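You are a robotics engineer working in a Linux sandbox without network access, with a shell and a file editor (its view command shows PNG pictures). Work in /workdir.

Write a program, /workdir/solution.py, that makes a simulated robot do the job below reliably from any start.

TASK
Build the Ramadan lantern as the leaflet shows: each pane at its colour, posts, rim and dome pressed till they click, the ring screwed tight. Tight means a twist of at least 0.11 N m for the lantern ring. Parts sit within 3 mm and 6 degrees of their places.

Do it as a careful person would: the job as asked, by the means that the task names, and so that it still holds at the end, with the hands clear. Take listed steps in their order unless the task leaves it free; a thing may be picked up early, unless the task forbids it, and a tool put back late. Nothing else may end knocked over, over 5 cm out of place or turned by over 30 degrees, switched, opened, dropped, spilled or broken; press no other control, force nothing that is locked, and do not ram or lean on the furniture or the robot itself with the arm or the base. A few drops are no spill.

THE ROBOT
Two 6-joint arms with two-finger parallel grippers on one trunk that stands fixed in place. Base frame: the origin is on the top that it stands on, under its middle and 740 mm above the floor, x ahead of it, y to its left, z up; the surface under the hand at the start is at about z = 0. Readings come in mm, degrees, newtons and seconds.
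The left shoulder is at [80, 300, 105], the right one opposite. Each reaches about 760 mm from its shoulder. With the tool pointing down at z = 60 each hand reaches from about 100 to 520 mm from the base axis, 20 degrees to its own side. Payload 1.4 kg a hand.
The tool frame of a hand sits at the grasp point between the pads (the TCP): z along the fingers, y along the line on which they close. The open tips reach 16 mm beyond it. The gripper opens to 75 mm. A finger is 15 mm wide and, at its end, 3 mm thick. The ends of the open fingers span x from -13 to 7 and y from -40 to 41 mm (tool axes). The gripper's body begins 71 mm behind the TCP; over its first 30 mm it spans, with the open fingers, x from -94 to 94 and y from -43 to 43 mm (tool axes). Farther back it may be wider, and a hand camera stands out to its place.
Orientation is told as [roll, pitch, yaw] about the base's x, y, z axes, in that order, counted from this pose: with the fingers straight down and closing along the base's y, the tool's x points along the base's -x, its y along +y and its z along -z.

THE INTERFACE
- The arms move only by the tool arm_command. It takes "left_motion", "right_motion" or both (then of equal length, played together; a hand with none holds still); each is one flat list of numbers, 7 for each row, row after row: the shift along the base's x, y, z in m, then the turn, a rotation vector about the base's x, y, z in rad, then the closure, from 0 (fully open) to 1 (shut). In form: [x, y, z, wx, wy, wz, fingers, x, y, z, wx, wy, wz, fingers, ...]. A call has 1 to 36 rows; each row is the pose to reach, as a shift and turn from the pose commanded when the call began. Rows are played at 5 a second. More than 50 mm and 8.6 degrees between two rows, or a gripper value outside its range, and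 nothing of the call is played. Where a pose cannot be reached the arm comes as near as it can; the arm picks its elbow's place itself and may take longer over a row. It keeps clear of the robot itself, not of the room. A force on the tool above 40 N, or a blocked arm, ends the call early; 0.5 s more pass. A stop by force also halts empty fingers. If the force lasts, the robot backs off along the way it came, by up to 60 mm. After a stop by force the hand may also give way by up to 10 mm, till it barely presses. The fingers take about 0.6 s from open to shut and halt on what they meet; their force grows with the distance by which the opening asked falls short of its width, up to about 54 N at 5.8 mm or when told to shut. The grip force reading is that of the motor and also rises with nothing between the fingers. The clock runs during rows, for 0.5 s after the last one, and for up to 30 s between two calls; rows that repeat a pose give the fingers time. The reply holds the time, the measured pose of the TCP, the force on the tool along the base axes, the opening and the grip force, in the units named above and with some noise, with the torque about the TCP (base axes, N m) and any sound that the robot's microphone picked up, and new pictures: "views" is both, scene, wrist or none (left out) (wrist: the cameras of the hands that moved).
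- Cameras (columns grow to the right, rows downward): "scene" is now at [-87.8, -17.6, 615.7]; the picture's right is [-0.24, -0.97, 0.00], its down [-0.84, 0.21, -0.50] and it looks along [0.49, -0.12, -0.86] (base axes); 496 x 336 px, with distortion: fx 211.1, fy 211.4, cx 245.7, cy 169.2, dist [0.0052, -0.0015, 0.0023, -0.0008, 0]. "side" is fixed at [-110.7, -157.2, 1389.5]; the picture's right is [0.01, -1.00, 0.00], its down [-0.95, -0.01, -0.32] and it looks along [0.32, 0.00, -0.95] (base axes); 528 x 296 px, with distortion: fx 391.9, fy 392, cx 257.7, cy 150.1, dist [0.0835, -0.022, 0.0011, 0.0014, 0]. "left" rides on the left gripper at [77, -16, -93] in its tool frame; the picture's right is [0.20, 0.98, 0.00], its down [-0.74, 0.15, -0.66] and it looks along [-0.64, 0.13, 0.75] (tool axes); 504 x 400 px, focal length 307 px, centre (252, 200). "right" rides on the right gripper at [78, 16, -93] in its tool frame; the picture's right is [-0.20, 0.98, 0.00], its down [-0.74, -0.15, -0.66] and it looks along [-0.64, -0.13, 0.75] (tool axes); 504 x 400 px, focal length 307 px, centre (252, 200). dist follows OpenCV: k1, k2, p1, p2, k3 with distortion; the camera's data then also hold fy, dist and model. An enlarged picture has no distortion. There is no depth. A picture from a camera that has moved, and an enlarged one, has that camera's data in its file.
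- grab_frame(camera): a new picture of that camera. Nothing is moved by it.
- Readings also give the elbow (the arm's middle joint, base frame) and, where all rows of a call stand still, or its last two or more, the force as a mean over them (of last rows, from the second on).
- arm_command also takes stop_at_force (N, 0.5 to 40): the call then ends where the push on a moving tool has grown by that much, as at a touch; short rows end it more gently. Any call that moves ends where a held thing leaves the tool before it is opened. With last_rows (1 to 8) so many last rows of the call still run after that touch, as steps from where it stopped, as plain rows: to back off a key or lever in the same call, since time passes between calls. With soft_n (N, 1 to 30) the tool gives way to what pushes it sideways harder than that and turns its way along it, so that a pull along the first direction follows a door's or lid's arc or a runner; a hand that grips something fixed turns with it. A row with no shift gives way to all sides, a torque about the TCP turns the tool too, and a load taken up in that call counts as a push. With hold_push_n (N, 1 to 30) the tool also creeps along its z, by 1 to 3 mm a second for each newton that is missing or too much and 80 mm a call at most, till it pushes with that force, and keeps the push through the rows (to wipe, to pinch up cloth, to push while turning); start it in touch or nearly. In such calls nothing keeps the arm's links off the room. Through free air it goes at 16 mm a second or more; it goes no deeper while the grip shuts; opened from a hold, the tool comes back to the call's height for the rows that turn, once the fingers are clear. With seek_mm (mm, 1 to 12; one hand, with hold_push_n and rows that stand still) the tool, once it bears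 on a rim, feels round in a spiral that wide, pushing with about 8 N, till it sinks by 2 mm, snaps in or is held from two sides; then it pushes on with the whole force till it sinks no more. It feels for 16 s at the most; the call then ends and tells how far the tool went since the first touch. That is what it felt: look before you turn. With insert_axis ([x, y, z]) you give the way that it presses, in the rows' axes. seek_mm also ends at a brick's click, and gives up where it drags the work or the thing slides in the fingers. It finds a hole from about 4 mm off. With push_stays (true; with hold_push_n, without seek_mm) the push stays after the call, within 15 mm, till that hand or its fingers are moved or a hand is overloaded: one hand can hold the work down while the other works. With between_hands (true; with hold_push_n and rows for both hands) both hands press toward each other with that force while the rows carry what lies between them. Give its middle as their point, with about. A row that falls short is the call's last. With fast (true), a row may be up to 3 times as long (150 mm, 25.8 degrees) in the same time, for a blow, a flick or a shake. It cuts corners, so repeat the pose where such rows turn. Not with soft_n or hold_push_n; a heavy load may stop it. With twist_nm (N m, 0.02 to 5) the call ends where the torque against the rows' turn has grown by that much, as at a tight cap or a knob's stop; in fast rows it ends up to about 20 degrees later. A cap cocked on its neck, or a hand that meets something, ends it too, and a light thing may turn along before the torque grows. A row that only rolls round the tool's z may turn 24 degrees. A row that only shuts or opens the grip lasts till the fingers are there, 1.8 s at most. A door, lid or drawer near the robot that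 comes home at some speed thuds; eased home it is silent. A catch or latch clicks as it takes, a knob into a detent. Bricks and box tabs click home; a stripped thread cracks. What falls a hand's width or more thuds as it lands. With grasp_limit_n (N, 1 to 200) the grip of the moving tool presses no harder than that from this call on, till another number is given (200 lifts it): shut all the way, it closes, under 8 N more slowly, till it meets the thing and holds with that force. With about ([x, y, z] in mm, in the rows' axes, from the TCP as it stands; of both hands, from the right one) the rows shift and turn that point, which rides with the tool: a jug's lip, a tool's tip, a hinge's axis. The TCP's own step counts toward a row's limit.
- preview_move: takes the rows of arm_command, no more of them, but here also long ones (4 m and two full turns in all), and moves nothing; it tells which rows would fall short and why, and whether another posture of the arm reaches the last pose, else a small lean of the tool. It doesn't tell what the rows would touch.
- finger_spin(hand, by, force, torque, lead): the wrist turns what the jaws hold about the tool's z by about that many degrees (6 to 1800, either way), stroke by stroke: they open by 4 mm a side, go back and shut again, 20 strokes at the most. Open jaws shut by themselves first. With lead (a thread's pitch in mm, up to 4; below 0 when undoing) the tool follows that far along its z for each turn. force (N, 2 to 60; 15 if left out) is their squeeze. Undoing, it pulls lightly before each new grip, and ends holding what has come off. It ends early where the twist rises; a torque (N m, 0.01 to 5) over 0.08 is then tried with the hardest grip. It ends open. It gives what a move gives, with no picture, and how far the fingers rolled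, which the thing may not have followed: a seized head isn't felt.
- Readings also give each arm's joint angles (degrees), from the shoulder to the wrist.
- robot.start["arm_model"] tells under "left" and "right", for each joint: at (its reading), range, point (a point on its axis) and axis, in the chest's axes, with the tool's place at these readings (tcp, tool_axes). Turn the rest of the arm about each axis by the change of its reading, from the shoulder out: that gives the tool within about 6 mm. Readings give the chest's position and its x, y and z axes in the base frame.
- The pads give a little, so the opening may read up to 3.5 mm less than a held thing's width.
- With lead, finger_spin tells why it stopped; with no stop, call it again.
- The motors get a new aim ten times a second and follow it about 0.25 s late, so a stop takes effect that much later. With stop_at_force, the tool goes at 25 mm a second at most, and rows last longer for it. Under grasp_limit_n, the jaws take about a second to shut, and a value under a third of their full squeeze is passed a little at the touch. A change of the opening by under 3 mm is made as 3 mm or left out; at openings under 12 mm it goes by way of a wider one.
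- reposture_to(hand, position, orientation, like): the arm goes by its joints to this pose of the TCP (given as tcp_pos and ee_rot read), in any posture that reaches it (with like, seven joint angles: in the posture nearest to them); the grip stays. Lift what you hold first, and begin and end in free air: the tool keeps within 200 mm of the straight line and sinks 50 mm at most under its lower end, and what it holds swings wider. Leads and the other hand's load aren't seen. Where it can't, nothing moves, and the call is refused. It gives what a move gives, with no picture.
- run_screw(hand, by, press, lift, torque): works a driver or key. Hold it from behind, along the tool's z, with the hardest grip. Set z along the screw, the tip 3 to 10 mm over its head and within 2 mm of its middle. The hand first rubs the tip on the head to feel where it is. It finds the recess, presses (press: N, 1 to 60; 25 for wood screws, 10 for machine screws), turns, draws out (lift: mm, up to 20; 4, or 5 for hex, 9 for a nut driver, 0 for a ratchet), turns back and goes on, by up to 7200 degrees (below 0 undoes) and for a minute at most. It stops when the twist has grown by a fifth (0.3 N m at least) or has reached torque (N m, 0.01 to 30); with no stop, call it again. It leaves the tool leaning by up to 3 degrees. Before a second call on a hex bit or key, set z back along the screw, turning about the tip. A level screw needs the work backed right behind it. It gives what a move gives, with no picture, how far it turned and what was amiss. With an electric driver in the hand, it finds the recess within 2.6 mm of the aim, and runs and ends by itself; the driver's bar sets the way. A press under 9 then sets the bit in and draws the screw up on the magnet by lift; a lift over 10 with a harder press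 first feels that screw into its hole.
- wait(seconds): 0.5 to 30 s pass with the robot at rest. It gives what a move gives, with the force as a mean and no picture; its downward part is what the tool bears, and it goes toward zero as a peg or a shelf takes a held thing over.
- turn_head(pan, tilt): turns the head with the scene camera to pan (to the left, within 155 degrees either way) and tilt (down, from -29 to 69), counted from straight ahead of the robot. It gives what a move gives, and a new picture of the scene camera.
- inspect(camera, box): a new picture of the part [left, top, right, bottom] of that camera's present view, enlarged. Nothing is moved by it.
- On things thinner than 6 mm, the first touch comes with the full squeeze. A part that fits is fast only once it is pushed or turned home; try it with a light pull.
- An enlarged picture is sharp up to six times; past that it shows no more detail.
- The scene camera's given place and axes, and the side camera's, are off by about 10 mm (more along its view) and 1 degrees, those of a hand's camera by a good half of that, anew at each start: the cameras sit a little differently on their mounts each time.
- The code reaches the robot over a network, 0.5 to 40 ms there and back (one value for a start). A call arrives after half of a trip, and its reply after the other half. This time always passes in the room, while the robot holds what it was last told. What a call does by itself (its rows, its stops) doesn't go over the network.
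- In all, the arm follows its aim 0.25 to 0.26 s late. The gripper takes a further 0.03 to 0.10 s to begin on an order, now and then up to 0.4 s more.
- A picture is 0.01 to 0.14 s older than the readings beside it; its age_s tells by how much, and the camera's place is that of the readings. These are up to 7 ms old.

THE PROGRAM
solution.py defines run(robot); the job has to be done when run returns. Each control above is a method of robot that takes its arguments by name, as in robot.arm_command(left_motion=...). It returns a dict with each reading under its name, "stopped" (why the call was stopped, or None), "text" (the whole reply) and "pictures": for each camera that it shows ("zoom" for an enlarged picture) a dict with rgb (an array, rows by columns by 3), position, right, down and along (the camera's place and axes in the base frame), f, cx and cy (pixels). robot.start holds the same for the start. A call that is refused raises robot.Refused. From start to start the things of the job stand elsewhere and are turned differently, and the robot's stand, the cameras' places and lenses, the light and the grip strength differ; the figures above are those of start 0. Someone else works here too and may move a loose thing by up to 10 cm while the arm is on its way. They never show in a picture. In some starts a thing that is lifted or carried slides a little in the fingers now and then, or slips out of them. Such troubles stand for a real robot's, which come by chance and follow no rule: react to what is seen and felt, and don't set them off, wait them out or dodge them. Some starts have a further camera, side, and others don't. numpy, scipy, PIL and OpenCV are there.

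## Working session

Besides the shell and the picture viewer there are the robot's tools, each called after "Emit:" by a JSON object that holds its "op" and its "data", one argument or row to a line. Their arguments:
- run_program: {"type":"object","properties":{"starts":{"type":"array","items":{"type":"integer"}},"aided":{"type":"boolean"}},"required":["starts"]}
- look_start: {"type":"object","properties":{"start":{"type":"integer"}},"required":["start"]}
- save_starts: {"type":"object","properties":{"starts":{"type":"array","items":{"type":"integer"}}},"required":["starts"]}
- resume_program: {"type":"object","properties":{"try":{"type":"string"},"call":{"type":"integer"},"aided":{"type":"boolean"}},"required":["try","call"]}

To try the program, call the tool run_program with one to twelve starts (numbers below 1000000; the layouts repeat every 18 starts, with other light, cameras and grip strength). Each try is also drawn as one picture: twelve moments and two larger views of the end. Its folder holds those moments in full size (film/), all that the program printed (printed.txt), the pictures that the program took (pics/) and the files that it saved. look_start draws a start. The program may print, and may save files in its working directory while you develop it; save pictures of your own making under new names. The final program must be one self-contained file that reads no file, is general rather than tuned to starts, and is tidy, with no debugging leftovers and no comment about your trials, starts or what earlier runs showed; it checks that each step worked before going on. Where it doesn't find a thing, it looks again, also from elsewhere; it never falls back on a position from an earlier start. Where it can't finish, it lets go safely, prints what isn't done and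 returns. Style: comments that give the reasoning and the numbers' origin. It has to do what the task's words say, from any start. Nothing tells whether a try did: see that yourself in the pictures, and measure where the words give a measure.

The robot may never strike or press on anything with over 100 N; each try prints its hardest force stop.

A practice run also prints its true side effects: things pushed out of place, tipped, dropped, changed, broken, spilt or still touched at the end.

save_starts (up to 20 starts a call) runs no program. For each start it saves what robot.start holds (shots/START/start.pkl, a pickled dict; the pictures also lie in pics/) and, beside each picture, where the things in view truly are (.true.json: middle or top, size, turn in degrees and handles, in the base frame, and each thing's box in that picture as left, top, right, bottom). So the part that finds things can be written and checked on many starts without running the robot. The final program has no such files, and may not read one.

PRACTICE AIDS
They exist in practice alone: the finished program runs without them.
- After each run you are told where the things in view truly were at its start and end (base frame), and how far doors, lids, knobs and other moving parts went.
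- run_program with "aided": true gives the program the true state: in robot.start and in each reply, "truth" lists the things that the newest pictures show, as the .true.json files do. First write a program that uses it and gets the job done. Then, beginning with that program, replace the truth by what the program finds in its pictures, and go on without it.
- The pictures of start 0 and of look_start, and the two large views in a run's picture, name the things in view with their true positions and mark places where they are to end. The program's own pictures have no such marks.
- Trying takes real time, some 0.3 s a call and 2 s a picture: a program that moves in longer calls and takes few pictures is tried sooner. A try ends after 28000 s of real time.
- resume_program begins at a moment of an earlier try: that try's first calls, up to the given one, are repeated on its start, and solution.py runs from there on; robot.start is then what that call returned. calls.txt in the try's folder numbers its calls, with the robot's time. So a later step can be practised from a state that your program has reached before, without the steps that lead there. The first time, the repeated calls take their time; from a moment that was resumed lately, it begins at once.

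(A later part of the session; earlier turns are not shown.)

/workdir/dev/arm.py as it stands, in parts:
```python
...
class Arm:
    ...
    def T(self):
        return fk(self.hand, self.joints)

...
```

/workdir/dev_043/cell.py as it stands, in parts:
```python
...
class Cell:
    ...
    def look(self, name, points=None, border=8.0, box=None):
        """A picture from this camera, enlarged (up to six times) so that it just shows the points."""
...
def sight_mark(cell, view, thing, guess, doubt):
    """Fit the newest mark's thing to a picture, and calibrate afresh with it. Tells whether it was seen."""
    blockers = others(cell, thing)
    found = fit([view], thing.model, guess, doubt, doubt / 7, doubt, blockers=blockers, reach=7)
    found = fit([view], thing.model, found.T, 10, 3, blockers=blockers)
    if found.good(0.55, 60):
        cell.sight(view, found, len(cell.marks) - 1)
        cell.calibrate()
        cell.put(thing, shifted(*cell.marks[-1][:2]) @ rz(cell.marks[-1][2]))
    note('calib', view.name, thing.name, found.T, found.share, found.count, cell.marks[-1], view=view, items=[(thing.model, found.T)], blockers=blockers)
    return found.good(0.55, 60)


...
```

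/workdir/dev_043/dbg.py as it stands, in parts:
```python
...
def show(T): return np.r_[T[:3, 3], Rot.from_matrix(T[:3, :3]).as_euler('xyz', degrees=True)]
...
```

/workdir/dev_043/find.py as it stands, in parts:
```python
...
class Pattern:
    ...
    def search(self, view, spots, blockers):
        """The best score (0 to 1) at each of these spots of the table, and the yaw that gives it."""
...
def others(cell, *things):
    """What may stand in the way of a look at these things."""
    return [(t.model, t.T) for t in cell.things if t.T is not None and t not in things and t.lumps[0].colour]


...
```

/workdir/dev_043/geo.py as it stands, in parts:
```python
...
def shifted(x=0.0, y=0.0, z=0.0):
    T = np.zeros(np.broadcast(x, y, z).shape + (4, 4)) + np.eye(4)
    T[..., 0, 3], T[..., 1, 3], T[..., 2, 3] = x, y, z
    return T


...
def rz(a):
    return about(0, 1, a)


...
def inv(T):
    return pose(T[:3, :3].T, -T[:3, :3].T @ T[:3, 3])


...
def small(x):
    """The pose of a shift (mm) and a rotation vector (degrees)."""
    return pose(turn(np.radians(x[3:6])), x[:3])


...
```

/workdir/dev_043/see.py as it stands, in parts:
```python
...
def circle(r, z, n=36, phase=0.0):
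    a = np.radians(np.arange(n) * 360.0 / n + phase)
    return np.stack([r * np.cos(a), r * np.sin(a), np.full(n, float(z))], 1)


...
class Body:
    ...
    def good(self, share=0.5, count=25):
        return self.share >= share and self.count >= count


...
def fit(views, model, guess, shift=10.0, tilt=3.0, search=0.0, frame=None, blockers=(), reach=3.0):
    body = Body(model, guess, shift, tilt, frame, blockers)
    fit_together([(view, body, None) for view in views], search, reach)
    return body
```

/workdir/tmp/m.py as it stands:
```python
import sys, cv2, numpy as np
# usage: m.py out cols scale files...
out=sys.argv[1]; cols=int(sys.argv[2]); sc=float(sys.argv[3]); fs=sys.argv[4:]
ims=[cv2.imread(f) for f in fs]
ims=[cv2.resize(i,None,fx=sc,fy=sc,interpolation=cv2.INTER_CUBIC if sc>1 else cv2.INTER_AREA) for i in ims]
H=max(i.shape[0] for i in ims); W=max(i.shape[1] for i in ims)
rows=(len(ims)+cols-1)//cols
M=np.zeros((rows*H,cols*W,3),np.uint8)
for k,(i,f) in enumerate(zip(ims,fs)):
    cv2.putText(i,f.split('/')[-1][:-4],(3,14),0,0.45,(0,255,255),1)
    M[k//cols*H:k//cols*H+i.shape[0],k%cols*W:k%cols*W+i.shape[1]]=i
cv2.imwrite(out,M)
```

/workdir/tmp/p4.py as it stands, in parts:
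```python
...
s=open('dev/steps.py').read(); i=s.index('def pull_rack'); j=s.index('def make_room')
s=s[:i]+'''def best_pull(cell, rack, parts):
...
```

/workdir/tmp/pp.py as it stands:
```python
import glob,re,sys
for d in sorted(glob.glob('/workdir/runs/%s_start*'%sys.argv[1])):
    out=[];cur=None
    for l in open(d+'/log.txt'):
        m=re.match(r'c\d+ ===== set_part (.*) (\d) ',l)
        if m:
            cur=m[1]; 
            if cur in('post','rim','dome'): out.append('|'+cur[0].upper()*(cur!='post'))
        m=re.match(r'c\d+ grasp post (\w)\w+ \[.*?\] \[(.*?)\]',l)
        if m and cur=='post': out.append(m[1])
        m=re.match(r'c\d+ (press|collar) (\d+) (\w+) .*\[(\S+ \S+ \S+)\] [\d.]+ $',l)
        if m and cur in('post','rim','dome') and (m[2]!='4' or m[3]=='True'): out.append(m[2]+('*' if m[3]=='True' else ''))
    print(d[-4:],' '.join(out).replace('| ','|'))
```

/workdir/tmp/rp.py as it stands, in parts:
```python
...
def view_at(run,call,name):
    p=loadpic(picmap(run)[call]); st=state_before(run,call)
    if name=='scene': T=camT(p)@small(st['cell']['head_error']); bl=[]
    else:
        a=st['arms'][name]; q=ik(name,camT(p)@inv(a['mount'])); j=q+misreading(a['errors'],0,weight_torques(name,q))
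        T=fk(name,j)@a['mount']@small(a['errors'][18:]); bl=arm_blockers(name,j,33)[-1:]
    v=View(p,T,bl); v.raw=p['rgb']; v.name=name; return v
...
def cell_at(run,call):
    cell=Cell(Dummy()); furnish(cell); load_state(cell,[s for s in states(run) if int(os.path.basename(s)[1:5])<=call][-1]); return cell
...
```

```bash
cd /workdir && sed -n 150,355p dev/see.py; cat tmp/rp.py
```

```text
    return out.reshape((-1,) + image.shape[2:])[:len(flat)].reshape(np.shape(uv)[:-1] + image.shape[2:])


def outline(view, model, T, blockers=(), spacing=5.0):
    """Points (in the part's frame) on the borders of the model's colours as this view sees them.

    Returns the points, their outward normals in the picture and their colours."""
    eye = apply(inv(T), view.o)
    pieces = [q for q in model if q.normal is None or q.normal @ unit(eye - q.points.mean(0)) > 0.18]
    world = [apply(T, q.points) for q in pieces]
    # Where the model borders on its own colour, there is no edge to be seen.
    around = list(zip(pieces, world)) + [(q, apply(B, q.points)) for lumps, B in blockers for q in lumps]
    own = {c: view.mask([P for q, P in around if q.colour == c]) for c in {q.colour for q in pieces}}
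    patches = view.mask([P for q, P in zip(pieces, world) if q.normal is not None], 3)
    points, normals, colours = [np.zeros((0, 3))], [np.zeros((0, 2))], []
    for q, P in zip(pieces, world):
        depth = view.depth(P)
        if q.rough or depth.min() < 8:
            continue
        uv = view.project(P)
        ring = cv2.convexHull(uv.astype(np.float32), returnPoints=False).ravel()
        nxt = np.roll(ring, -1)
        side = uv[nxt] - uv[ring]
        length = np.maximum(np.linalg.norm(side, axis=1), 1e-9)
        ends = np.cumsum(length)
        step = np.clip(ends[-1] / 24, 2.0, max(spacing, ends[-1] / 2000))
        s = np.arange(step / 2, ends[-1], step)
        k = np.searchsorted(ends, s)
        a = 1 - (ends[k] - s) / length[k]
        i, j = ring[k], nxt[k]
        b = (a * depth[i] / (a * depth[i] + (1 - a) * depth[j]))[:, None]
        at = uv[i] + a[:, None] * side[k]
        n = np.stack([side[k, 1], -side[k, 0]], 1) / length[k, None]
        n *= np.sign(np.sum(n * (at - uv.mean(0)), 1))[:, None]
        keep = view.inside(at, 5)
        at, n, spots = at[keep], n[keep], ((1 - b) * q.points[i] + b * q.points[j])[keep]
        px, out = np.round(at).astype(int), np.round(at + 2.5 * n).astype(int)
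        keep = own[q.colour][out[:, 1], out[:, 0]] == 0
        if q.normal is None:
            keep &= patches[px[:, 1], px[:, 0]] == 0
        points.append(spots[keep])
        normals.append(n[keep])
        colours += [q.colour] * int(keep.sum())
    points = np.vstack(points)
    keep = ~hidden(view.o, apply(T, points[:, :3]), view.blockers + list(blockers))
    keep &= ~hidden(eye, points[:, :3], [(model, np.eye(4))], -0.6)
    return points[keep], np.vstack(normals)[keep], np.array(colours, object)[keep]


def find_edges(view, uv, n, colours, reach):
    """Along each normal, how far off the material really ends (px), and how clearly (0 to 1)."""
    reach = int(math.ceil(reach))
    s = np.arange(-reach - 3, reach + 4)
    along = np.stack([-n[:, 1], n[:, 0]], 1)
    grid = uv[:, None, None] + s[None, :, None, None] * n[:, None, None] \
        + np.array([-1.5, 0, 1.5])[None, None, :, None] * along[:, None, None]
    m = np.zeros(grid.shape[:2], np.float32)
    for c in set(colours):
        m[colours == c] = sample(view.map('pale' if c in WAXY else c), grid[colours == c]).mean(2)

    def sides(a):
        return (a[:, :-6] + a[:, 1:-5] + a[:, 2:-4]) / 3, (a[:, 4:-2] + a[:, 5:-1] + a[:, 6:]) / 3

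    # A flat face is evenly lit, so its outer edge, or that of a bore in it, is where the shade departs from its own.
    logs = np.log(sample(view.rgb, grid).mean(2) + 3.0)
    face, bore = np.array([c.endswith('face') for c in colours], bool), colours == 'bore'

    def departure(rows, end):
        return ramp(np.linalg.norm(logs[rows] - logs[rows, end].mean(1, keepdims=True), axis=2), 0.08, 0.3)

    m[face] = ramp(m[face, :3].mean(1, keepdims=True), 0, 0.5) * (1 - departure(face, slice(3)))
    m[bore] = departure(bore, slice(-3, None))
    # Before a ground of its own colour, a part shows only by a change of shade. That counts for less on
    # shiny parts, but it is all there is to tell wax from the table and the walls.
    inner, outer = sides(m)
    shade = np.linalg.norm(np.subtract(*sides(logs)), axis=2)
    worth = np.where(np.isin(colours, WAXY), 1, 0.3)[:, None]
    step = np.maximum(inner - outer, worth * np.minimum(inner, outer) * ramp(shade, 0.05, 0.45))
    step[~view.inside(grid[:, 3:-3, 1], 3)] = 0
    best = np.argmax(step * (1 - 0.4 * (s[3:-3] / reach) ** 2), 1)
    clear = step[np.arange(len(uv)), best]
    off = s[3:-3][best].astype(float)
    # The fine place comes from the plain colours, where blur is symmetric.
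    t = np.arange(-4, 4.5, 0.5)
    for _ in range(2):
        rgb = sample(view.rgb, uv[:, None] + (off[:, None] + t)[..., None] * n[:, None])
        a, b = rgb[:, :3].mean(1), rgb[:, -3:].mean(1)
        share = np.einsum('ijk,ik->ij', rgb[:, 3:-3] - b[:, None], a - b) / (np.sum((a - b) ** 2, 1)[:, None] + 1e-3)
        off += np.clip(0.5 * (np.clip(share, 0, 1) - 0.5).sum(1), -1.0, 1.0)
    return off, clear


def best_shift(view, uv, n, colours, radius, blur):
    """The shift of the whole outline (px) at which most of it lies on its material's border."""
    step = max(1.0, blur / 1.5, radius / 30)
    g = np.arange(-radius, radius + step, step)
    shifts = np.stack(np.meshgrid(g, g), -1).reshape(-1, 2)
    score = np.zeros(len(shifts))
    every = max(1, len(uv) // 150)
    uv, n, colours = uv[::every], n[::every], colours[::every]
    for c in set(colours):
        m = cv2.GaussianBlur(view.map(c), (0, 0), blur / 1.5)
        at, d = uv[colours == c][:, None] + shifts, blur * n[colours == c][:, None]
        contrast = np.clip(sample(m, at - d) - sample(m, at + d), 0, 1)
        if c in WAXY:
            logs = cv2.GaussianBlur(np.log(view.rgb + 3.0), (0, 0), blur / 3)
            shade = np.linalg.norm(sample(logs, at - d / 2) - sample(logs, at + d / 2), axis=2)
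            contrast = 0.3 * contrast + ramp(shade, 0.03, 0.2) * sample(view.map('pale'), at - d)
        score += contrast.sum(0)
    score *= 1 - 0.25 * np.sum(shifts ** 2, 1) / radius ** 2
    return shifts[np.argmax(score)]


class Body:
    """A model whose pose T is to be fitted to pictures.

    shift (mm) and tilt (degrees) tell how far the guess may be off, along and about the axes of frame. After the
    fit, shown tells how many of its outline points were in sight, count and share how many of them lie on true
    edges, and cov how sure the pose is."""

    def __init__(self, model, guess, shift, tilt, frame=None, blockers=()):
        self.model, self.guess, self.blockers = model, guess, blockers
        self.frame = guess if frame is None else frame
        self.sigma = np.concatenate([np.broadcast_to(shift, 3), np.radians(np.broadcast_to(tilt, 3))])
        self.middle = np.vstack([q.points for q in model]).mean(0)
        self.x, self.shown, self.count, self.share, self.cov = np.zeros(6), 0, 0, 0.0, None

    @property
    def motion(self):
        return self.frame @ pose(turn(self.x[3:]), self.x[:3]) @ inv(self.frame)

    @property
    def T(self):
        return small(sixes(self.motion @ self.guess))       # this keeps rounding from skewing the axes

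    def begin_at(self, T):
        """Start the fit from this pose, while the guess stays what the result is drawn to."""
        self.x = sixes(inv(self.frame) @ T @ inv(self.guess) @ self.frame) * np.r_[1, 1, 1, np.radians([1, 1, 1])]
        return self

    def rates(self, points, directions):
        """How far each of the six freedoms carries these points along these directions."""
        d = directions @ self.frame[:3, :3]
        return np.c_[d, np.cross(apply(inv(self.frame), points) - self.x[:3], d)]

    def good(self, share=0.5, count=25):
        return self.share >= share and self.count >= count


def adjust(bodies, edges, width):
    """Least squares for the bodies' poses, in which edges much more than width mm off lose their say."""
    sigma = np.concatenate([b.sigma for b in bodies])
    for _ in range(4):
        H, g = np.diag(sigma ** -2.0), -np.concatenate([b.x for b in bodies]) / sigma ** 2
        for view, body, carrier, spots, n, target, weight in edges:
            eye = view.T if carrier is None else carrier.motion @ view.T
            P = apply(body.T, spots)
            d = apply(inv(eye), P)
            r = np.sum((target - view.c - view.f * d[:, :2] / d[:, 2:]) * n, 1)
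            k = view.f / d[:, 2]
            dP = k[:, None] * np.c_[n, -np.sum(n * d[:, :2], 1) / d[:, 2]] @ eye[:3, :3].T
            J = np.hstack([b.rates(P, dP) * ((b is body) - (b is carrier)) for b in bodies])
            # Neighbouring points share their errors, so each counts as if it were good to 1.5 px only,
            # or to 0.4 mm where that is more: the models are no better.
            w = weight / (1 + (r / np.maximum(0.6, width * k)) ** 2) ** 2 / np.maximum(1.5, 0.4 * k) ** 2
            H, g = H + J.T @ (J * w[:, None]), g + J.T @ (w * r)
        cov = np.linalg.inv(H)
        for i, (b, dx) in enumerate(zip(bodies, (cov @ g).reshape(-1, 6))):
            b.x = np.r_[b.x[:3] + dx[:3], Rot.from_matrix(turn(dx[3:]) @ turn(b.x[3:])).as_rotvec()]
            b.cov = cov[6 * i:6 * i + 6, 6 * i:6 * i + 6]


def fit_together(sights, search=0.0, reach=3.0):
    """Move bodies until their outlines lie on the edges in the views.

    Each sight is a view, a body seen in it, and None or another body that carries the view's camera along.
    search (mm) is how far to look for a body as a whole, reach (mm) how far for each edge."""
    bodies = list(dict.fromkeys(body for sight in sights for body in sight[1:] if body))
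    for part in (None,) * (search > 0) + (1.0, 1.0, 0.6, 0.35, 0.2, 0.0):
        edges, hits = [], {body: [] for body in bodies}
        for view, body, carrier in sights:
            T = body.T if carrier is None else inv(carrier.motion) @ body.T
            spots, n, colours = outline(view, body.model, T, body.blockers)
            if len(spots) < 6:
                continue
            uv = view.project(apply(T, spots))
            k = view.f / max(view.depth(apply(T, body.middle)), 60.0)
            if part is None:
                move = best_shift(view, uv, n, colours, search * k, max(1.5, 0.6 * reach * k))
                edges.append((view, body, carrier, spots, n, uv + move, 0.2))
            else:
                off, clear = find_edges(view, uv, n, colours, max(3.0, reach * part * k))
                edges.append((view, body, carrier, spots, n, uv + off[:, None] * n, ramp(clear, 0.1, 0.35)))
                hits[body] += list((clear > 0.17) & (np.abs(off) < max(1.2, 0.4 * k)))
        adjust(bodies, edges, 1e3 if part is None else max(0.7 * reach * part, 0.25))
    for body in bodies:
        body.shown, body.count = len(hits[body]), int(np.sum(hits[body]))
        body.share = body.count / max(body.shown, 1)


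def fit(views, model, guess, shift=10.0, tilt=3.0, search=0.0, frame=None, blockers=(), reach=3.0):
    body = Body(model, guess, shift, tilt, frame, blockers)
    fit_together([(view, body, None) for view in views], search, reach)
    return body


# offline replay of old runs' pictures
exec(open('/workdir/dev/dv.py').read())
import re
def states(run): return sorted(glob.glob(f'/workdir/runs/{run}/s0*.pkl')+glob.glob(f'/workdir/runs/{run}/s1*.pkl'))
def state_before(run,call): return pickle.load(open([s for s in states(run) if int(os.path.basename(s)[1:5])<=call][-1],'rb'))
@functools.lru_cache(None)
def picmap(run):
    calls=[int(l.split()[0]) for l in open(f'/workdir/runs/{run}/calls.txt') if l.split()[3:4]==['inspect']]
    fs=sorted(glob.glob(f'/workdir/runs/{run}/pics/*_zoom.png'),key=lambda f:int(os.path.basename(f).split('_')[0]))
    return dict(zip(calls,fs))
def view_at(run,call,name):
    p=loadpic(picmap(run)[call]); st=state_before(run,call)
    if name=='scene': T=camT(p)@small(st['cell']['head_error']); bl=[]
    else:
        a=st['arms'][name]; q=ik(name,camT(p)@inv(a['mount'])); j=q+misreading(a['errors'],0,weight_torques(name,q))
        T=fk(name,j)@a['mount']@small(a['errors'][18:]); bl=arm_blockers(name,j,33)[-1:]
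    v=View(p,T,bl); v.raw=p['rgb']; v.name=name; return v
def P6(s):
    x=np.array(s.split(),float); return pose(Rot.from_euler('xyz',x[3:],degrees=True).as_matrix(),x[:3])
def sees(run,what):
    for l in open(f'/workdir/runs/{run}/log.txt'):
        m=re.match(r'c(\d+) see (\w+) '+what+r' \[(.*?)\] \[.*?\] ([\d.]+) (\d+) #(\d+)@(\d+)',l)
        if m: yield int(m[7]),m[2],P6(m[3]),float(m[4]),int(m[5])
RUNS=[os.path.basename(r) for r in sorted(glob.glob('/workdir/runs/'+os.environ.get('R','041')+'_start*'))]
_d=open('/workdir/dev/dbg.py').read(); DBG={}
exec(_d[_d.index('def load_state'):_d.index('class Enough')])
def note(*a,**k): pass
class Dummy:
    start=pickle.load(open('/workdir/shots/0/start.pkl','rb')); Refused=KeyError
def cell_at(run,call):
    cell=Cell(Dummy()); furnish(cell); load_state(cell,[s for s in states(run) if int(os.path.basename(s)[1:5])<=call][-1]); return cell
def part_named(cell,name): return [t for t in cell.things if name in t.name][0]
```

```bash
cd /workdir && cat > tmp/c1.py <<'E'
exec(open('/workdir/tmp/rp.py').read())
run='043_start1013'
cell=cell_at(run,2)
guess=shifted(282.1,-158.8)@rz(-55.4)
for call in (20,22,24,26,28,30,32,34):
    v=view_at(run,call,'left')
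    out=[]
    for doubt in (45,70,90,120):
        f=fit([v],cell.base.model,guess,doubt,doubt/7,doubt,reach=7)
        f=fit([v],cell.base.model,f.T,10,3)
        out.append('%.2f %d'%(f.share,f.count))
    print(call,out,show(f.T).round(0), v.f)
E
python3 tmp/c1.py; grep -n "calibrated" runs/043*/log.txt | cut -c1-200 | awk -F: '!s[$1]++'
```

```text
20 ['0.24 68', '0.98 313', '0.98 313', '0.98 313'] [ 274. -104.  -28.    2.    7.  -54.] 623.2
22 ['0.22 69', '0.33 104', '0.32 101', '0.32 99'] [ 275. -117.  -37.    8.    7.  -54.] 705.0
24 ['0.26 78', '0.55 154', '0.39 110', '0.55 153'] [ 289. -116.  -34.   -1.    4.  -56.] 641.3
26 ['0.27 78', '0.27 79', '0.27 80', '0.27 79'] [ 293. -136.  -40.   10.    8.  -48.] 557.6
28 ['0.33 105', '0.94 298', '0.94 298', '0.94 298'] [ 274. -115.  -25.    1.    7.  -54.] 625.8
30 ['0.40 129', '0.40 130', '0.40 128', '0.40 130'] [ 280. -111.  -17.    3.   17.  -55.] 581.4
32 ['0.43 136', '0.92 299', '0.43 136', '0.43 137'] [ 294. -112.  -16.    0.    5.  -55.] 613.3
34 ['0.29 78', '0.29 76', '0.29 77', '0.26 69'] [ 292. -130.  -35.   10.    9.  -50.] 531.0
runs/043_start1008/log.txt:24:c36 calibrated [8.1 -1.6 15.4 -1.2 1.5 1.] [-1.03 0.11 -1.24 -0.82 1.98 -0.09] [-0.67 0.71 -0.97 0.51 -0.11 0.01] 
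runs/043_start1009/log.txt:23:c36 calibrated [-3.2 5.3 14.1 -0.7 0.6 0.] [-1.3 -0.5 -0.2 0.1 2 1.2] [-0.7 -0.2 0 2.1 -0.6 -1.8] 
runs/043_start1010/log.txt:24:c36 calibrated [7.6 12.8 3.9 0.1 -0.7 0.9] [1.61 -0.15 -0.07 1.06 -0.85 1.88] [-0.33 -0.45 -0.37 -1.35 1.18 -0.93] 
runs/043_start1011/log.txt:24:c36 calibrated [3.3 -8.7 -0.7 0.2 -1 -1.6] [0.82 0.52 -0.47 1.46 1.35 -1.59] [1.47 0.06 -1.19 -1.24 -1.11 0.96] 
runs/043_start1013/log.txt:22:c34 TROUBLE base the left hand cannot be calibrated calibrate_arm:1222 < calibrate:1233 < survey_room:2451 < guarded:2597 
runs/043_start1014/log.txt:27:c37 calibrated [-2.7 -6.4 -16 0.1 0.7 -0.2] [-0.4 1.6 -1.8 0.3 1.6 -3.1] [0 0.2 -0.8 -0.1 -0.3 3.2] 
runs/043_start1017/log.txt:22:c36 calibrated [-11.8 -4.6 -4 0 2.9 3.2] [-3.1 0 -1.2 -4.4 1.3 2.] [-3.1 0.6 -0.9 3.1 -1.5 0.1] 
runs/043_start1019/log.txt:20:c36 calibrated [4.2 -9.1 0.5 0.5 0.2 -0.9] [1.29 0.48 -0.64 1.2 0.08 0.01] [1 0.37 -0.79 -1.65 -0.43 0.51] 
runs/043_start1020/log.txt:21:c36 calibrated [3.3 -2.5 0.3 -0.1 1.6 0.8] [0.8 -0 0.2 -0 -1.3 3.9] [-2.1 -0.2 -0.6 0.7 2.2 -2.9] 
runs/043_start1021/log.txt:26:c38 calibrated [-10.2 -14.3 -11.7 0.1 -1.3 -1.6] [0.5 1.4 -1.4 0.3 1.5 -2.] [-2 0.2 -0.4 -1 3 4.5] 
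runs/043_start1022/log.txt:21:c38 calibrated [-1.6 -3.6 -4.6 -0.4 1.4 2.1] [-1.8 0.3 -0.8 -1.9 -1.2 -3.] [-2.3 0.1 0.3 3.3 0.2 1.9] 
runs/043_start1023/log.txt:22:c36 calibrated [4.3 9.3 -4.5 0.3 -0.5 0.1] [1.36 -0.2 -0.32 1.6 -0.78 0.02] [0.23 0.3 -0.63 -0.17 -0.34 0.24] 
```

```bash
cd /workdir/runs/043_start1013 && python3 ../../tmp/m.py /workdir/tmp/a.jpg 4 0.6 v004.jpg v005.jpg v006.jpg v007.jpg v008.jpg v009.jpg v010.jpg v011.jpg
```

```text
(no output)
```

View /workdir/tmp/a.jpg

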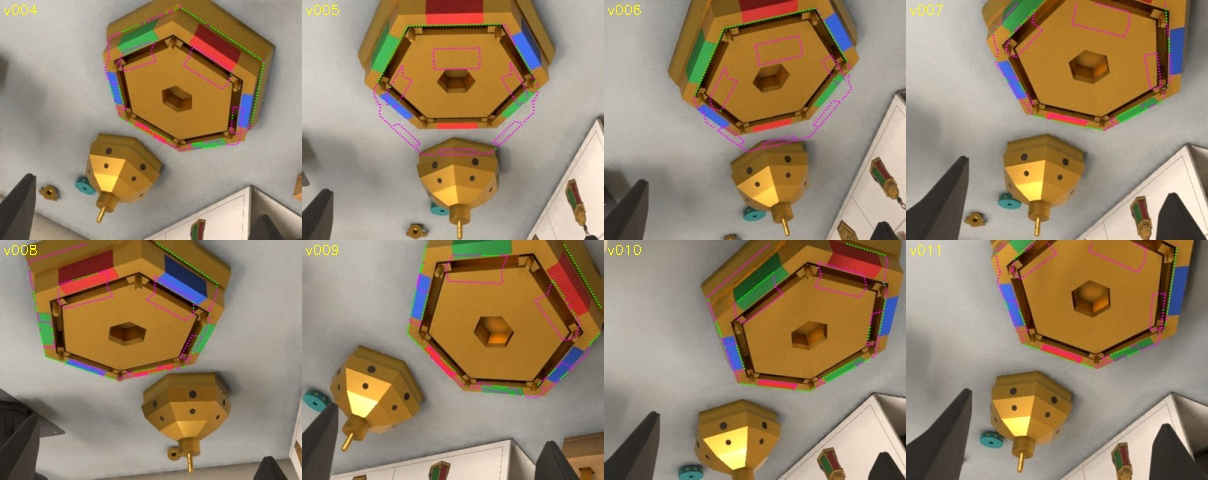

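```bash
cd /workdir && cat > tmp/c1.py <<'E'
exec(open('/workdir/tmp/rp.py').read())
import time
run='043_start1013'
cell=cell_at(run,2)
for call in (20,22,24,26,28,30,32,34,54,56,58,60,62,64):
    guess=shifted(282.1,-158.8)@rz(-55.4)
    v=view_at(run,call,'left')
    out=[]; t=time.time()
    for swing in [(0,0,0),*circle(9,0,6)]:
        doubt=45
        start=v.T@small(np.r_[0,0,0,swing])@inv(v.T)@guess
        f=fit([v],cell.base.model,start,doubt,doubt/7,doubt,reach=7)
        f=fit([v],cell.base.model,f.T,10,3)
        out.append('%.2f/%d'%(f.share,f.count))
    print(call,*out,'%.1f'%(time.time()-t))
E
python3 tmp/c1.py; cat runs/04[123]*/log.txt | grep " calib [lr]" | awk '{for(i=1;i<=NF;i++) if($i ~ /\]$/){print $4, int($(i+1)*10)/10; break}}' | sort | uniq -c
```

```text
20 0.24/68 0.98/313 0.98/313 0.07/20 0.07/16 0.04/12 0.06/19 0.8
22 0.22/69 0.92/278 0.92/278 0.06/22 0.06/14 0.10/32 0.92/278 0.8
24 0.26/78 0.98/282 0.98/282 0.10/25 0.04/7 0.08/25 0.98/282 0.8
26 0.27/78 0.91/228 0.91/228 0.08/26 0.10/17 0.05/19 0.50/122 0.8
28 0.33/105 0.94/298 0.25/82 0.08/19 0.11/32 0.21/66 0.94/298 0.8
30 0.40/129 0.98/291 0.98/291 0.30/94 0.09/30 0.08/25 0.10/28 0.8
32 0.43/136 0.92/299 0.92/299 0.23/74 0.14/31 0.08/24 0.14/50 0.8
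34 0.29/78 1.00/223 1.00/223 0.09/26 0.12/31 0.05/19 0.58/124 0.8
54 0.25/70 0.99/304 0.99/304 0.08/22 0.09/20 0.07/18 0.07/23 0.8
56 0.22/69 0.90/271 0.34/104 0.06/22 0.11/23 0.10/31 0.90/272 0.8
58 0.25/76 0.98/278 0.98/279 0.07/22 0.07/12 0.08/24 0.98/279 0.8
60 0.25/70 0.47/117 0.43/106 0.08/26 0.10/21 0.06/20 0.35/88 0.7
62 0.31/91 0.93/281 0.27/84 0.08/22 0.12/34 0.23/71 0.93/281 0.7
64 0.39/127 0.97/291 0.97/291 0.31/96 0.10/31 0.12/34 0.10/24 0.8
      1 [-0.7 0.8
      1 [-133.3 0.7
      1 [-136.2 0.9
      1 [-137.1 0.7
      1 [-138.8 0.8
      1 [-19.1 0.9
      1 [-19.6 0.9
      1 [-21.5 0.9
      1 [-22.6 0.8
      1 [-22.8 0.7
      1 [-26.9 0.8
      1 [-28 0.9
      1 [-3.1 0.8
      1 [-3.2 0.8
      1 [-3.2 0.9
      1 [-30.2 0.8
      1 [-35 0.9
      1 [-37.8 0.9
      1 [-39.9 0.9
      1 [-40.5 0.9
      1 [-42.9 0.9
      1 [-43.2 0.9
      1 [-43.3 0.9
      1 [-44.5 0.9
      1 [-45.4 0.9
      1 [-47.6 0.9
      1 [-47.7 0.9
      1 [-47.9 0.9
      1 [-48.1 0.9
      1 [-49.4 0.9
      1 [-5.6 0.8
      1 [-5.8 0.8
      1 [-50 0.9
      1 [-50.2 0.9
      1 [-50.6 0.9
      1 [-51.1 0.9
      1 [-51.2 0.9
      1 [-54.9 0.9
      1 [-55.3 0.9
      1 [-56.1 0.9
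      1 [-56.4 0.9
      1 [-59.2 0.9
      1 [-60.6 0.9
      1 [-61.1 0.8
      1 [-62.7 0.8
      1 [-63.4 0.9
      1 [-64 0.9
      1 [-66.6 0.9
      1 [-67.6 0.9
      1 [-68.7 0.9
      1 [-69.7 0.9
      1 [-70.3 0.9
      2 [-71.8 0.9
      1 [-72.7 0.9
      2 [-72.8 0.9
      1 [-73.6 0.9
      1 [-74.1 0.9
      1 [-76.8 0.9
      1 [-77.6 0.9
      1 [-77.7 0.9
      1 [-77.9 0.9
      1 [-81.2 0.9
      1 [-82.2 0.9
      1 [-83.3 0.9
      1 [-84.3 0.9
      1 [-85 0.9
      1 [-86.5 0.8
      1 [0.6 0.9
      1 [1.2 0.8
      1 [1.9 0.9
      1 [10 0.9
      1 [109.1 0.9
      1 [11.4 0.8
      1 [12.2 0.9
      1 [126.1 0.9
      1 [132.3 0.8
      1 [133.7 0.8
      1 [134.9 0.8
      1 [135.8 0.8
      1 [137.4 0.8
      1 [141 0.8
      1 [20.4 0.9
      1 [22.9 0.9
      1 [24.4 0.9
      1 [26.5 0.9
      1 [27 0.9
      1 [29.6 0.9
      1 [30.6 0.9
      1 [34.9 0.9
      1 [36 0.9
      1 [36.2 0.9
      1 [36.3 0.9
      1 [38.2 0.9
      1 [40.1 0.9
      1 [45.9 0.9
      1 [47.4 0.9
      1 [47.7 0.9
      1 [48.3 0.8
      1 [48.8 0.9
      1 [49 0.9
      1 [49.8 0.9
      1 [5.3 0.9
      1 [50.6 0.9
      1 [52.1 0.9
      1 [63.2 0.9
      1 [63.4 0.9
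      1 [63.6 0.9
      1 [72.9 0.9
      1 [73.5 0.9
      1 [75.1 0.9
      1 [77.6 0.9
      1 [8 0.9
      1 [8.9 0.9
      1 [81.7 0.9
      1 [85.6 0.6
      1 [89.6 0.7
      1 [93.3 0.8
      1 [94.8 0.9
      1 [94.9 0.7
      1 [96.4 0.9
      4 base 0
      2 base 0.1
     20 base 0.2
     13 base 0.3
      2 base 0.4
      2 base 0.6
     24 base 0.7
     51 base 0.8
    243 base 0.9
     20 dome 0.7
     59 dome 0.8
     13 dome 0.9
      2 pane 0.7
     13 pane 0.8
     68 pane 0.9
      9 pane 1
     13 post 0.8
     69 post 0.9
     10 post 1
```

```bash
cd /workdir && python3 - <<'E'
import sys; sys.path.insert(0,'tmp'); from sub import sub
sub('cell.py','''    blockers = others(cell, thing)
    found = fit([view], thing.model, guess, doubt, doubt / 7, doubt, blockers=blockers, reach=7)
    found = fit([view], thing.model, found.T, 10, 3, blockers=blockers)
    if found.good(0.55, 60):
''','''    blockers, fits = others(cell, thing), []
    # Until its arm is calibrated, a hand's camera may look more than 10 degrees past where it is read to look.
    for swing in [(0, 0, 0), *circle(7, 0, 6), *circle(13, 0, 8)][:None if doubt > 30 else 1]:
        start = view.T @ small(np.r_[0, 0, 0, swing]) @ inv(view.T) @ guess
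        rough = fit([view], thing.model, start, doubt, doubt / 7, doubt, blockers=blockers, reach=7)
        fits.append(fit([view], thing.model, rough.T, 10, 3, blockers=blockers))
        if fits[-1].good(0.8, 60):
            break
    found = max(fits, key=lambda body: body.share * body.count)
    if found.good(0.6, 60):
''')
sub('cell.py','''    return found.good(0.55, 60)
''','''    return found.good(0.6, 60)
''')
E
python3 tmp/pp.py '04[23]' | tail -30; grep -n "post" runs/043_start1014/log.txt | grep -n "TROUBLE\|=====" | cut -c1-160
```

```text
rt73 |r 12* |r 12* |r 12* |r 12* |r 12* |l 12* |R 9 12 19* |D 12 20 27 34*
rt76 |r 12* |r 12* |r 12* |l 12 18 25 12* |l 12* |l 12* |R 9 12 19 25* |D 12 20 27*
rt77 |r 12* |r 12* |r 12* |r 12* |r 12* |l 12* |R 9 12 19 25* |D 12 20 27*
rt79 |r 12* |r 12 12* |r 4* |l 12 18* |l 12* |l 12* |R 9 12 19 25* |D 12 20 27*
rt80 |r 12* |r 12* |r 12* |l 12* |l 12 18 12* |l 12* |R 9 12 19 25 30* |D 12 20 27*
rt82 |r 12* |r 12* |r 12* |l 12* |l 12* |l 12* |R 9 12 19* |D 12 20 27*
rt83 |r 12 18* |r 12* |r 12* |l 12* |r 12* |r 12 18* |R 9 12 19 25* |D 12 20 27*
rt85 |r 12* |r 12* |r |l r 12 12 12* |l 12* |l 12* |l 12* |R 9 12 19 25* |D 12 20*
rt86 |r 12* |r 12* |r 12* |r 12* |r 12* |l 12* |R 9 12 19 25* |D 12 20 27*
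rt87 |r 12* |r 12* |r 12* |l 12* |l 12* |l 12* |R 9 12 19 25* |D 12 20*
rt88 |r 12* |r 12* |r 12* |r 12* |l 12* |l 12* |R 9 12 19 25* |D 12 20 27 34* |D
rt89 |r 12* |r 12* |r 12* |r 12* |l 12* |l 12* |R 9 12 19 25* |D 12 20 27*
1008 |r 12* |r 12* |r 12* |r 12* |r 12* |l 12* |R 9 12 19 25 30* |D |D 12 20 27 34*
1009 |r 12* |r 12* |r 12* |r 4* |r 12* |l 12* |R 9 12 19 25* |D 12 20 27*
1010 |r 12* |r 12* |r 12* |r 4* |l 12* |l 12* |R 9 12 19 25* |D 12 20 27*
1011 |l 12* |l 12* |l 12* |l 12* |l 12* |l 12* |R 9 12 19 25 30* |D 12 20*
1013 
1014 |r 12* |r 12* |r 12 18* |l 12* |r 12* |l 12 12 18 25 12 18 ||||
1017 |r 12* |r 12 18* |r 12* |r 12* |l 12* |l 12* |R 9 12 19* |D 12 20 27*
1019 |r 12* |r 12 12* |r 12* |l 12* |l 12 18 12 18 |12* |l 12* |R 9 12 19 25* |D 12 20 27*
1020 |r 12* |r 12* |r 12* |r 12* |l 12* |l 12* |R 9 9 9 12 19 25* |D 12 20 27*
1021 |r 4* |r 12* |r 12* |l 12* |l 12 12 18 |12 12 18 25 12 18 25 12 18 25 |12 4* |l 12* |R 9 12 19 25* |D 12 20 27*
1022 |r 12* |r 12* |r 12* |r 12* |r 12 18* |l 12* |R 9 12 19 25 30 34 |R 9 12 19 25 30 34* |D 12 20 27*
1023 |r 12* |r 12 18* |l 12* |l 12 12 18* |l 12* |l 12* |R 9 12 19* |D 12 20 27*
10:473:c414 ===== set_part post 0 648.70 
11:479:c419 ===== pull post rack 0 648.70 
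23:537:c463 ===== set_part post 0 728.70 
28:578:c497 ===== set_part post 0 769.50 
33:646:c548 ===== set_part post 0 830.40 
38:687:c581 ===== set_part post 0 872.30 
43:752:c626 ===== set_part post 0 945.00 
47:843:c689 TROUBLE post the left arm fell short: stopped in row 8 (left hand): the held thing left the tool; the commanded pose is now the measured one follow:
48:844:c689 ===== set_part post 1 1034.80 
54:857:c715 TROUBLE post no hand can take the post make_room:2094 < fetch:2156 < set_post:2189 < set_part:2478 < guarded:2597 
55:858:c715 ===== set_part post 2 1068.60 
60:868:c727 TROUBLE post no hand can take the post make_room:2094 < fetch:2156 < set_post:2189 < set_part:2478 < guarded:2597 
61:869:c727 ===== set_part post 3 1073.70 
66:879:c739 TROUBLE post no hand can take the post make_room:2094 < fetch:2156 < set_post:2189 < set_part:2478 < guarded:2597 
67:880:c739 ===== set_part post 4 1078.80 
72:890:c751 TROUBLE post no hand can take the post make_room:2094 < fetch:2156 < set_post:2189 < set_part:2478 < guarded:2597 
```

```bash
cd /workdir && sed -n 752,858p runs/043_start1014/log.txt | grep -v "^c[0-9]*    \|far\|lantern\|route" | cut -c1-165
```

```text
c626 ===== set_part post 0 945.00 
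c627 see scene base [189.3 6.8 1.9 0.2 0.2 -127.7] [4.4 0.6 -1.9 0.7 -0.2 -0.1] 0.79 134 #285@627
c628 see scene rim [309.1 307 -3.9 0.3 0.2 0.5] [-0.2 -2.1 -1.4 -0.4 -0.3 0.3] 0.95 187 #286@628
c629 see scene dome [256.5 -383 0.1 -0.1 0.2 -35.9] [0.18 0.02 0.11 -0.13 0.24 0.06] 1.00 71 #287@629
c630 see scene crown [368.4 -336 0 0 0 -36.9] [0 0 0 0 0 0.] 0.00 0 #288@630
c631 see scene ring [276.5 -525.6 13.3 -102 -0 63.9] [0 0 0 0 0 -0.] 0.00 0 #289@631
c631 grasp post left [-1.5 0 107.5 180 20 180.] [-32.3 32.3 65.7 61.9 1.8 4.6] 
c633 see left post [446.1 61.3 1.6 0.6 -0.7 -27.4] [-1.4 2.3 -3.2 0.5 -0.5 -0.] 0.99 91 #290@633
c635 see left post [446.1 60.6 -0.6 0.5 -0.3 -27.4] [0.3 -0.6 -2.2 -0.1 0.4 -0.] 1.00 102 #291@635
c639 at grasp [-1.9 -0.13 0.35 0.04 -0.22 -0.07] 
c640 closed 2.80 53.00 
c641 lifted 2.80 
c643 watch 0 95 [0.38 0.11 -0.92] 1.27 1.00 
c645 held 0 [-1.3 -1.1 2.9] [-0 2.1 0.1] 0.94 97 rel [-42.7 -69 36.4 -0.3 3.1 59.6] 
c648 held 0 [-0.28 -0.08 0.79] [0.05 0.2 -0.] 0.72 76 rel [-29.7 -51.3 38.9 -0.1 0.4 60.4] 
c648 held 3 [-1.39 -0.02 0.38] [0.08 -1.85 -0.03] 0.69 72 rel [-30.1 -52 39.7 -0.2 1.4 60.4] 
c648 held -3 [0.62 -0.15 -0.01] [-0.04 1.68 0.04] 0.73 76 rel [-29 -49.9 39.5 -0 -1.1 60.4] 
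c648 held 6 [0.08 -0.26 0.29] [0.59 0.13 -0.28] 0.47 54 rel [-34 -61.5 39.4 -0.7 6.3 60.4] 
c648 held -6 [1.57 -0.18 -0.44] [-0.3 2 0.1] 0.65 59 rel [-27.6 -46.6 40 0.2 -3.8 60.4] 
c650 hover 3.56 [-0.14 -0.27 0.28 0.08 0.09 -0.2] 
c652 held 0 [0.8 -0.04 0.5] [-0.11 1.73 0.04] 0.76 73 rel [-29.3 -51.7 40.8 0.2 1.7 59.7] 
c652 held 3 [-0.3 0.04 0.28] [-0.05 -0.22 0.01] 0.78 77 rel [-29.7 -52.5 41.3 0.1 2.7 59.7] 
c652 held -3 [0.98 0.01 0.68] [-0.2 2.2 0.1] 0.96 86 rel [-27.3 -47.7 40.7 0.3 -0.9 59.7] 
c654 hover 1.44 [0.57 0.23 0.55 -0.01 -0.17 0.46] 
c655 peck [0 0.] 1.94 [-1.3 -0.4 -3.4 -0.1 0.2 0.2] [-0.3 -0.3 2.9] 
c656 press 4 False [-0.3 -0.2 4.9 -0 -0.7 0.1] [-0.2 -0.9 7.7] 2.80 
c657 press 12 False [1.3 0.1 6.1 0.1 -2 -0.1] [-1.2 -0.3 16.9] 2.80 
c659 held 0 [0.05 -0.1 0.57] [-0.04 0.48 0.03] 0.89 91 rel [-28.8 -51 36.2 0 -1.4 60.1] 
c661 rub 1.60 3.19 [-1.9 -0.4 -4 0.1 0.3 0.2] [-0.1 -0.6 2.6] 
c662 press 4 False [-0.8 -0.1 4.4 0.1 -0.5 0.1] [0 -1.4 8.5] 3.10 
c663 press 12 False [1 0.2 5.5 0.2 -1.8 0.1] [-0.5 -0.7 16.5] 3.10 
c665 held 0 [0.36 -0.02 0.78] [-0.02 1.23 0.01] 0.96 97 rel [-28.4 -50.4 35.3 0.2 -0.6 60.1] 
c666 press 18 False [-4.1 0.2 1.5 0.3 -0.8 -0.] [-0.2 0.5 20.1] 3.10 
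c668 held 0 [0.07 -0.02 0.1] [0.01 -0.16 -0.01] 0.89 88 rel [-28.5 -50.6 35.2 0.1 -1.6 60.2] 
c669 press 25 False [-2.2 0.6 5.4 0.2 -2.5 0.] [-1.6 0.2 29.7] 3.10 
c671 rub 3.20 0.98 [-0.14 -1.15 -1.81 -0.1 -0.5 -0.17] [-0.8 -1.7 2.7] 
c675 held 0 [0.46 0.01 -0.16] [-0.11 0.8 0.05] 0.76 80 rel [-29.8 -51.3 38 0.3 1.4 59.7] 
c675 held 3 [-0.84 0.07 -0.62] [-0.05 -1.18 0.02] 0.80 86 rel [-30.2 -52 38.9 0.3 2.4 59.7] 
c676 hover 4.30 [-0.12 -0.29 -0.4 -0.06 -0.06 0.08] 
c678 held 0 [0.89 -0.18 0.89] [-0.15 1.91 0.09] 0.70 76 rel [-29.3 -52.5 40.9 0 1.5 60.4] 
c678 held 3 [-0.46 -0.11 0.58] [-0.12 -0.06 0.07] 0.65 74 rel [-29.7 -53.2 41.8 0 2.6 60.4] 
c678 held -3 [1.15 -0.08 0.69] [-0.2 2.1 0.1] 0.95 91 rel [-27.1 -48.2 41.3 0.1 -1.3 60.4] 
c680 hover 1.28 [0.19 0.58 -0.65 0.05 0.08 0.06] 
c681 peck [0 0.] 2.65 [-0.2 -0.8 -3.2 0.1 -0.3 -0.1] [1 -0.6 1.] 
c682 press 4 False [-0.1 -1.6 4.8 0.2 -1 -0.3] [0.3 0.2 6.5] 3.10 
c683 press 12 False [1.7 -1.4 6 0.7 -1.8 -0.6] [0.4 -0.2 16.4] 3.10 
c685 held 0 [-0.13 -0.02 0.31] [-0.05 -0.2 0.03] 0.81 83 rel [-26.5 -50.5 34.6 0.4 -1.7 59.6] 
c686 press 18 False [-4.1 -2.4 2 0.8 -1.8 -0.7] [-1 0.2 20.3] 3.10 
c688 held 0 [-0.61 0.05 -0.49] [-0.46 -1.01 0.19] 0.83 83 rel [-26.7 -51.1 35.3 1.2 -3.3 59.5] 
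c689   TEXT ['stopped in row 8 (left hand): the held thing left the tool; the commanded pose is now the measured one'] 
c689 TROUBLE post the left arm fell short: stopped in row 8 (left hand): the held thing left the tool; the commanded pose is now the measured one follow:983 < line:1
c689 ===== set_part post 1 1034.80 
c703 see right post [16.8 56.2 -8.9 167.7 88.4 -99.3] [14.4 49 36.3 34.3 1.4 0.8] 0.83 72 #312@703
c703 candidate post 0.16 0.83 72 
c704 see scene base [189.9 6.5 -0.1 0.2 -0.2 -127.9] [-1.11 -1.97 -1.11 0.37 -0.5 0.05] 0.79 331 #313@704
c705 see scene post [27.3 46.8 4.5 -122.6 89.9 -32.6] [1 -0.4 2.2 3 0 -0.1] 0.70 69 #314@705
c706 see scene rim [309.1 307 -3.9 0.2 0.2 0.5] [-0.3 -2.1 -1.3 -0.4 -0.3 0.3] 0.95 187 #315@706
c707 see scene dome [256.4 -383 0 0 0 -35.9] [0 0 0 0 0 0.] 0.00 0 #316@707
c708 see scene crown [368.4 -336 0 0 0 -36.9] [0 0 0 0 0 0.] 0.00 0 #317@708
c709 see scene ring [276.5 -525.6 13.3 -102 -0 63.9] [0 0 0 0 0 -0.] 0.00 0 #318@709
c713 see left post [20.8 38.1 5.7 -15.4 89.9 73.4] [-0.2 6.6 -6.1 4.1 -0.1 -0.] 0.72 96 #319@713
c715 see left post [20.4 36.6 6.5 -14 89.8 74.5] [-0.78 0.43 -1.55 0.34 -0.15 -0.04] 0.80 107 #320@715
c715 TROUBLE post no hand can take the post make_room:2094 < fetch:2156 < set_post:2189 < set_part:2478 < guarded:2597 
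c715 ===== set_part post 2 1068.60 
```

```bash
cd /workdir && grep -n "^BASE_TOP\|PIN_TOP\|PIN_OUT\|POST_PIN\|RIM_PLATE\|RING_ENTRY" dev/parts.py | head; cat > tmp/p2.py <<'E'
import glob,re,numpy as np
rows=[]
for f in sorted(glob.glob('runs/04[0-3]_*/log.txt')):
    part=None; seq=[]; held=[]
    for l in open(f):
        w=l.split()
        if '=====' in l: part=w[3] if w[2]=='set_part' else part
        if len(w)>2 and w[1]=='held':
            m=re.search(r'\] ([\d.]+) (\d+) rel \[(.*?)\]',l); 
            if held and held[-1][0]!=w[0]: held=[]
            held.append((w[0],float(m[1])*int(m[2]),np.array(m[3].split(),float)))
        if len(w)>2 and w[1]=='press' and part in('post','dome'):
            force=int(w[2]); off=np.array(re.search(r'\[(.*?)\]',l)[1].split(),float)
            if force==4: seq=[]; rows.append((f[5:-8],part,seq))
            z=max(held,key=lambda h:h[1])[2][2] if force>14 else None
            seq.append((force,w[3]=='True',off[2],z))
for part in ('post','dome'):
    R=[r for r in rows if r[1]==part]
    ok=[r[2][0][2] for r in R if r[2][-1][1] and len(r[2])>1]; no=[r[2][0][2] for r in R if not r[2][-1][1]]
    print(part,'z after 4N clicked later',np.percentile(ok,[0,5,50,90,95,99,100]).round(1),len(ok)); print('  not',np.sort(no))
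    for F in ((18,25) if part=='post' else (20,27,34)):
        a=[(s[3],r[2][-1][1]) for r in R for s in r[2] if s[0]==F]
        print('  measured z before',F,'clicked later',np.sort([z for z,c in a if c]) if part=='post' else np.percentile([z for z,c in a if c],[0,5,50,95,100]),'not',np.sort([z for z,c in a if not c]))
E
python3 tmp/p2.py
```

```text
6:BASE_TOP, BASE_SIDE, WELL_FLOOR, WELL_SIDE = 30.4, 61.2, 16.3, 11.6     # the well is the candle's socket
7:SLOT_OUT, PIN_OUT, PIN_TOP = 48.4, 56.4, 38.0
8:PANE_HEIGHT, POST_HEIGHT, POST_PIN = 102.0, 90.0, 8.0
9:RIM_PLATE, COLLAR_TOP, COLLAR_OUT = 6.0, 16.0, 36.0
14:RING_ENTRY = 9.5        # how far above its seat the ring meets the stud's tip
67:        Piece('brass', lathe([(2.3, POST_HEIGHT), (2.3, 95.5), (0.8, POST_HEIGHT + POST_PIN)], 12))]
69:RIM = six_walls(69.25, 40.25, 0, RIM_PLATE) + six_walls(42.8, 40.25, RIM_PLATE, COLLAR_TOP)
post z after 4N clicked later [-3.  -1.5  1.   2.5  3.   4.2  5.4] 166
  not [-17.3   -7.9   -3.3   -2.8   -2.7   -2.1   -1.9   -1.64  -1.16  -0.6
  -0.5   -0.5   -0.4   -0.4   -0.3   -0.2   -0.1    0.     0.04   0.1
   0.32   0.45   0.5    0.5    1.17   1.3    1.3    1.4    1.7    2.5
   2.7    3.2    3.5    3.5    4.4    4.4    4.7    4.8    4.9    5.
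   5.2    5.4    5.5    5.6    5.6    5.8    6.1    6.5    6.6    6.9
   6.9    7.4 ]
  measured z before 18 clicked later [28.9 29.  29.4 29.5 30.5 30.6 31.2 31.4 31.6 31.7] not [28.6 28.7 29.  29.6 29.8 29.8 29.8 30.2 30.6 30.9 34.3 34.6 34.8 35.3
 35.3 35.7 35.8 35.9 36.4]
  measured z before 25 clicked later [] not [28.5 28.6 29.3 29.7 29.9 30.4 32.6 34.7 35.2 35.7]
dome z after 4N clicked later [-0.5  0.4  1.8  2.6  2.8  3.1  3.2] 27
  not []
  measured z before 20 clicked later [126.6  126.66 127.   127.3  127.3 ] not []
  measured z before 27 clicked later [126.4  126.4  126.8  127.27 127.9 ] not []
  measured z before 34 clicked later [126.2  126.3  126.8  126.88 126.9 ] not []
```

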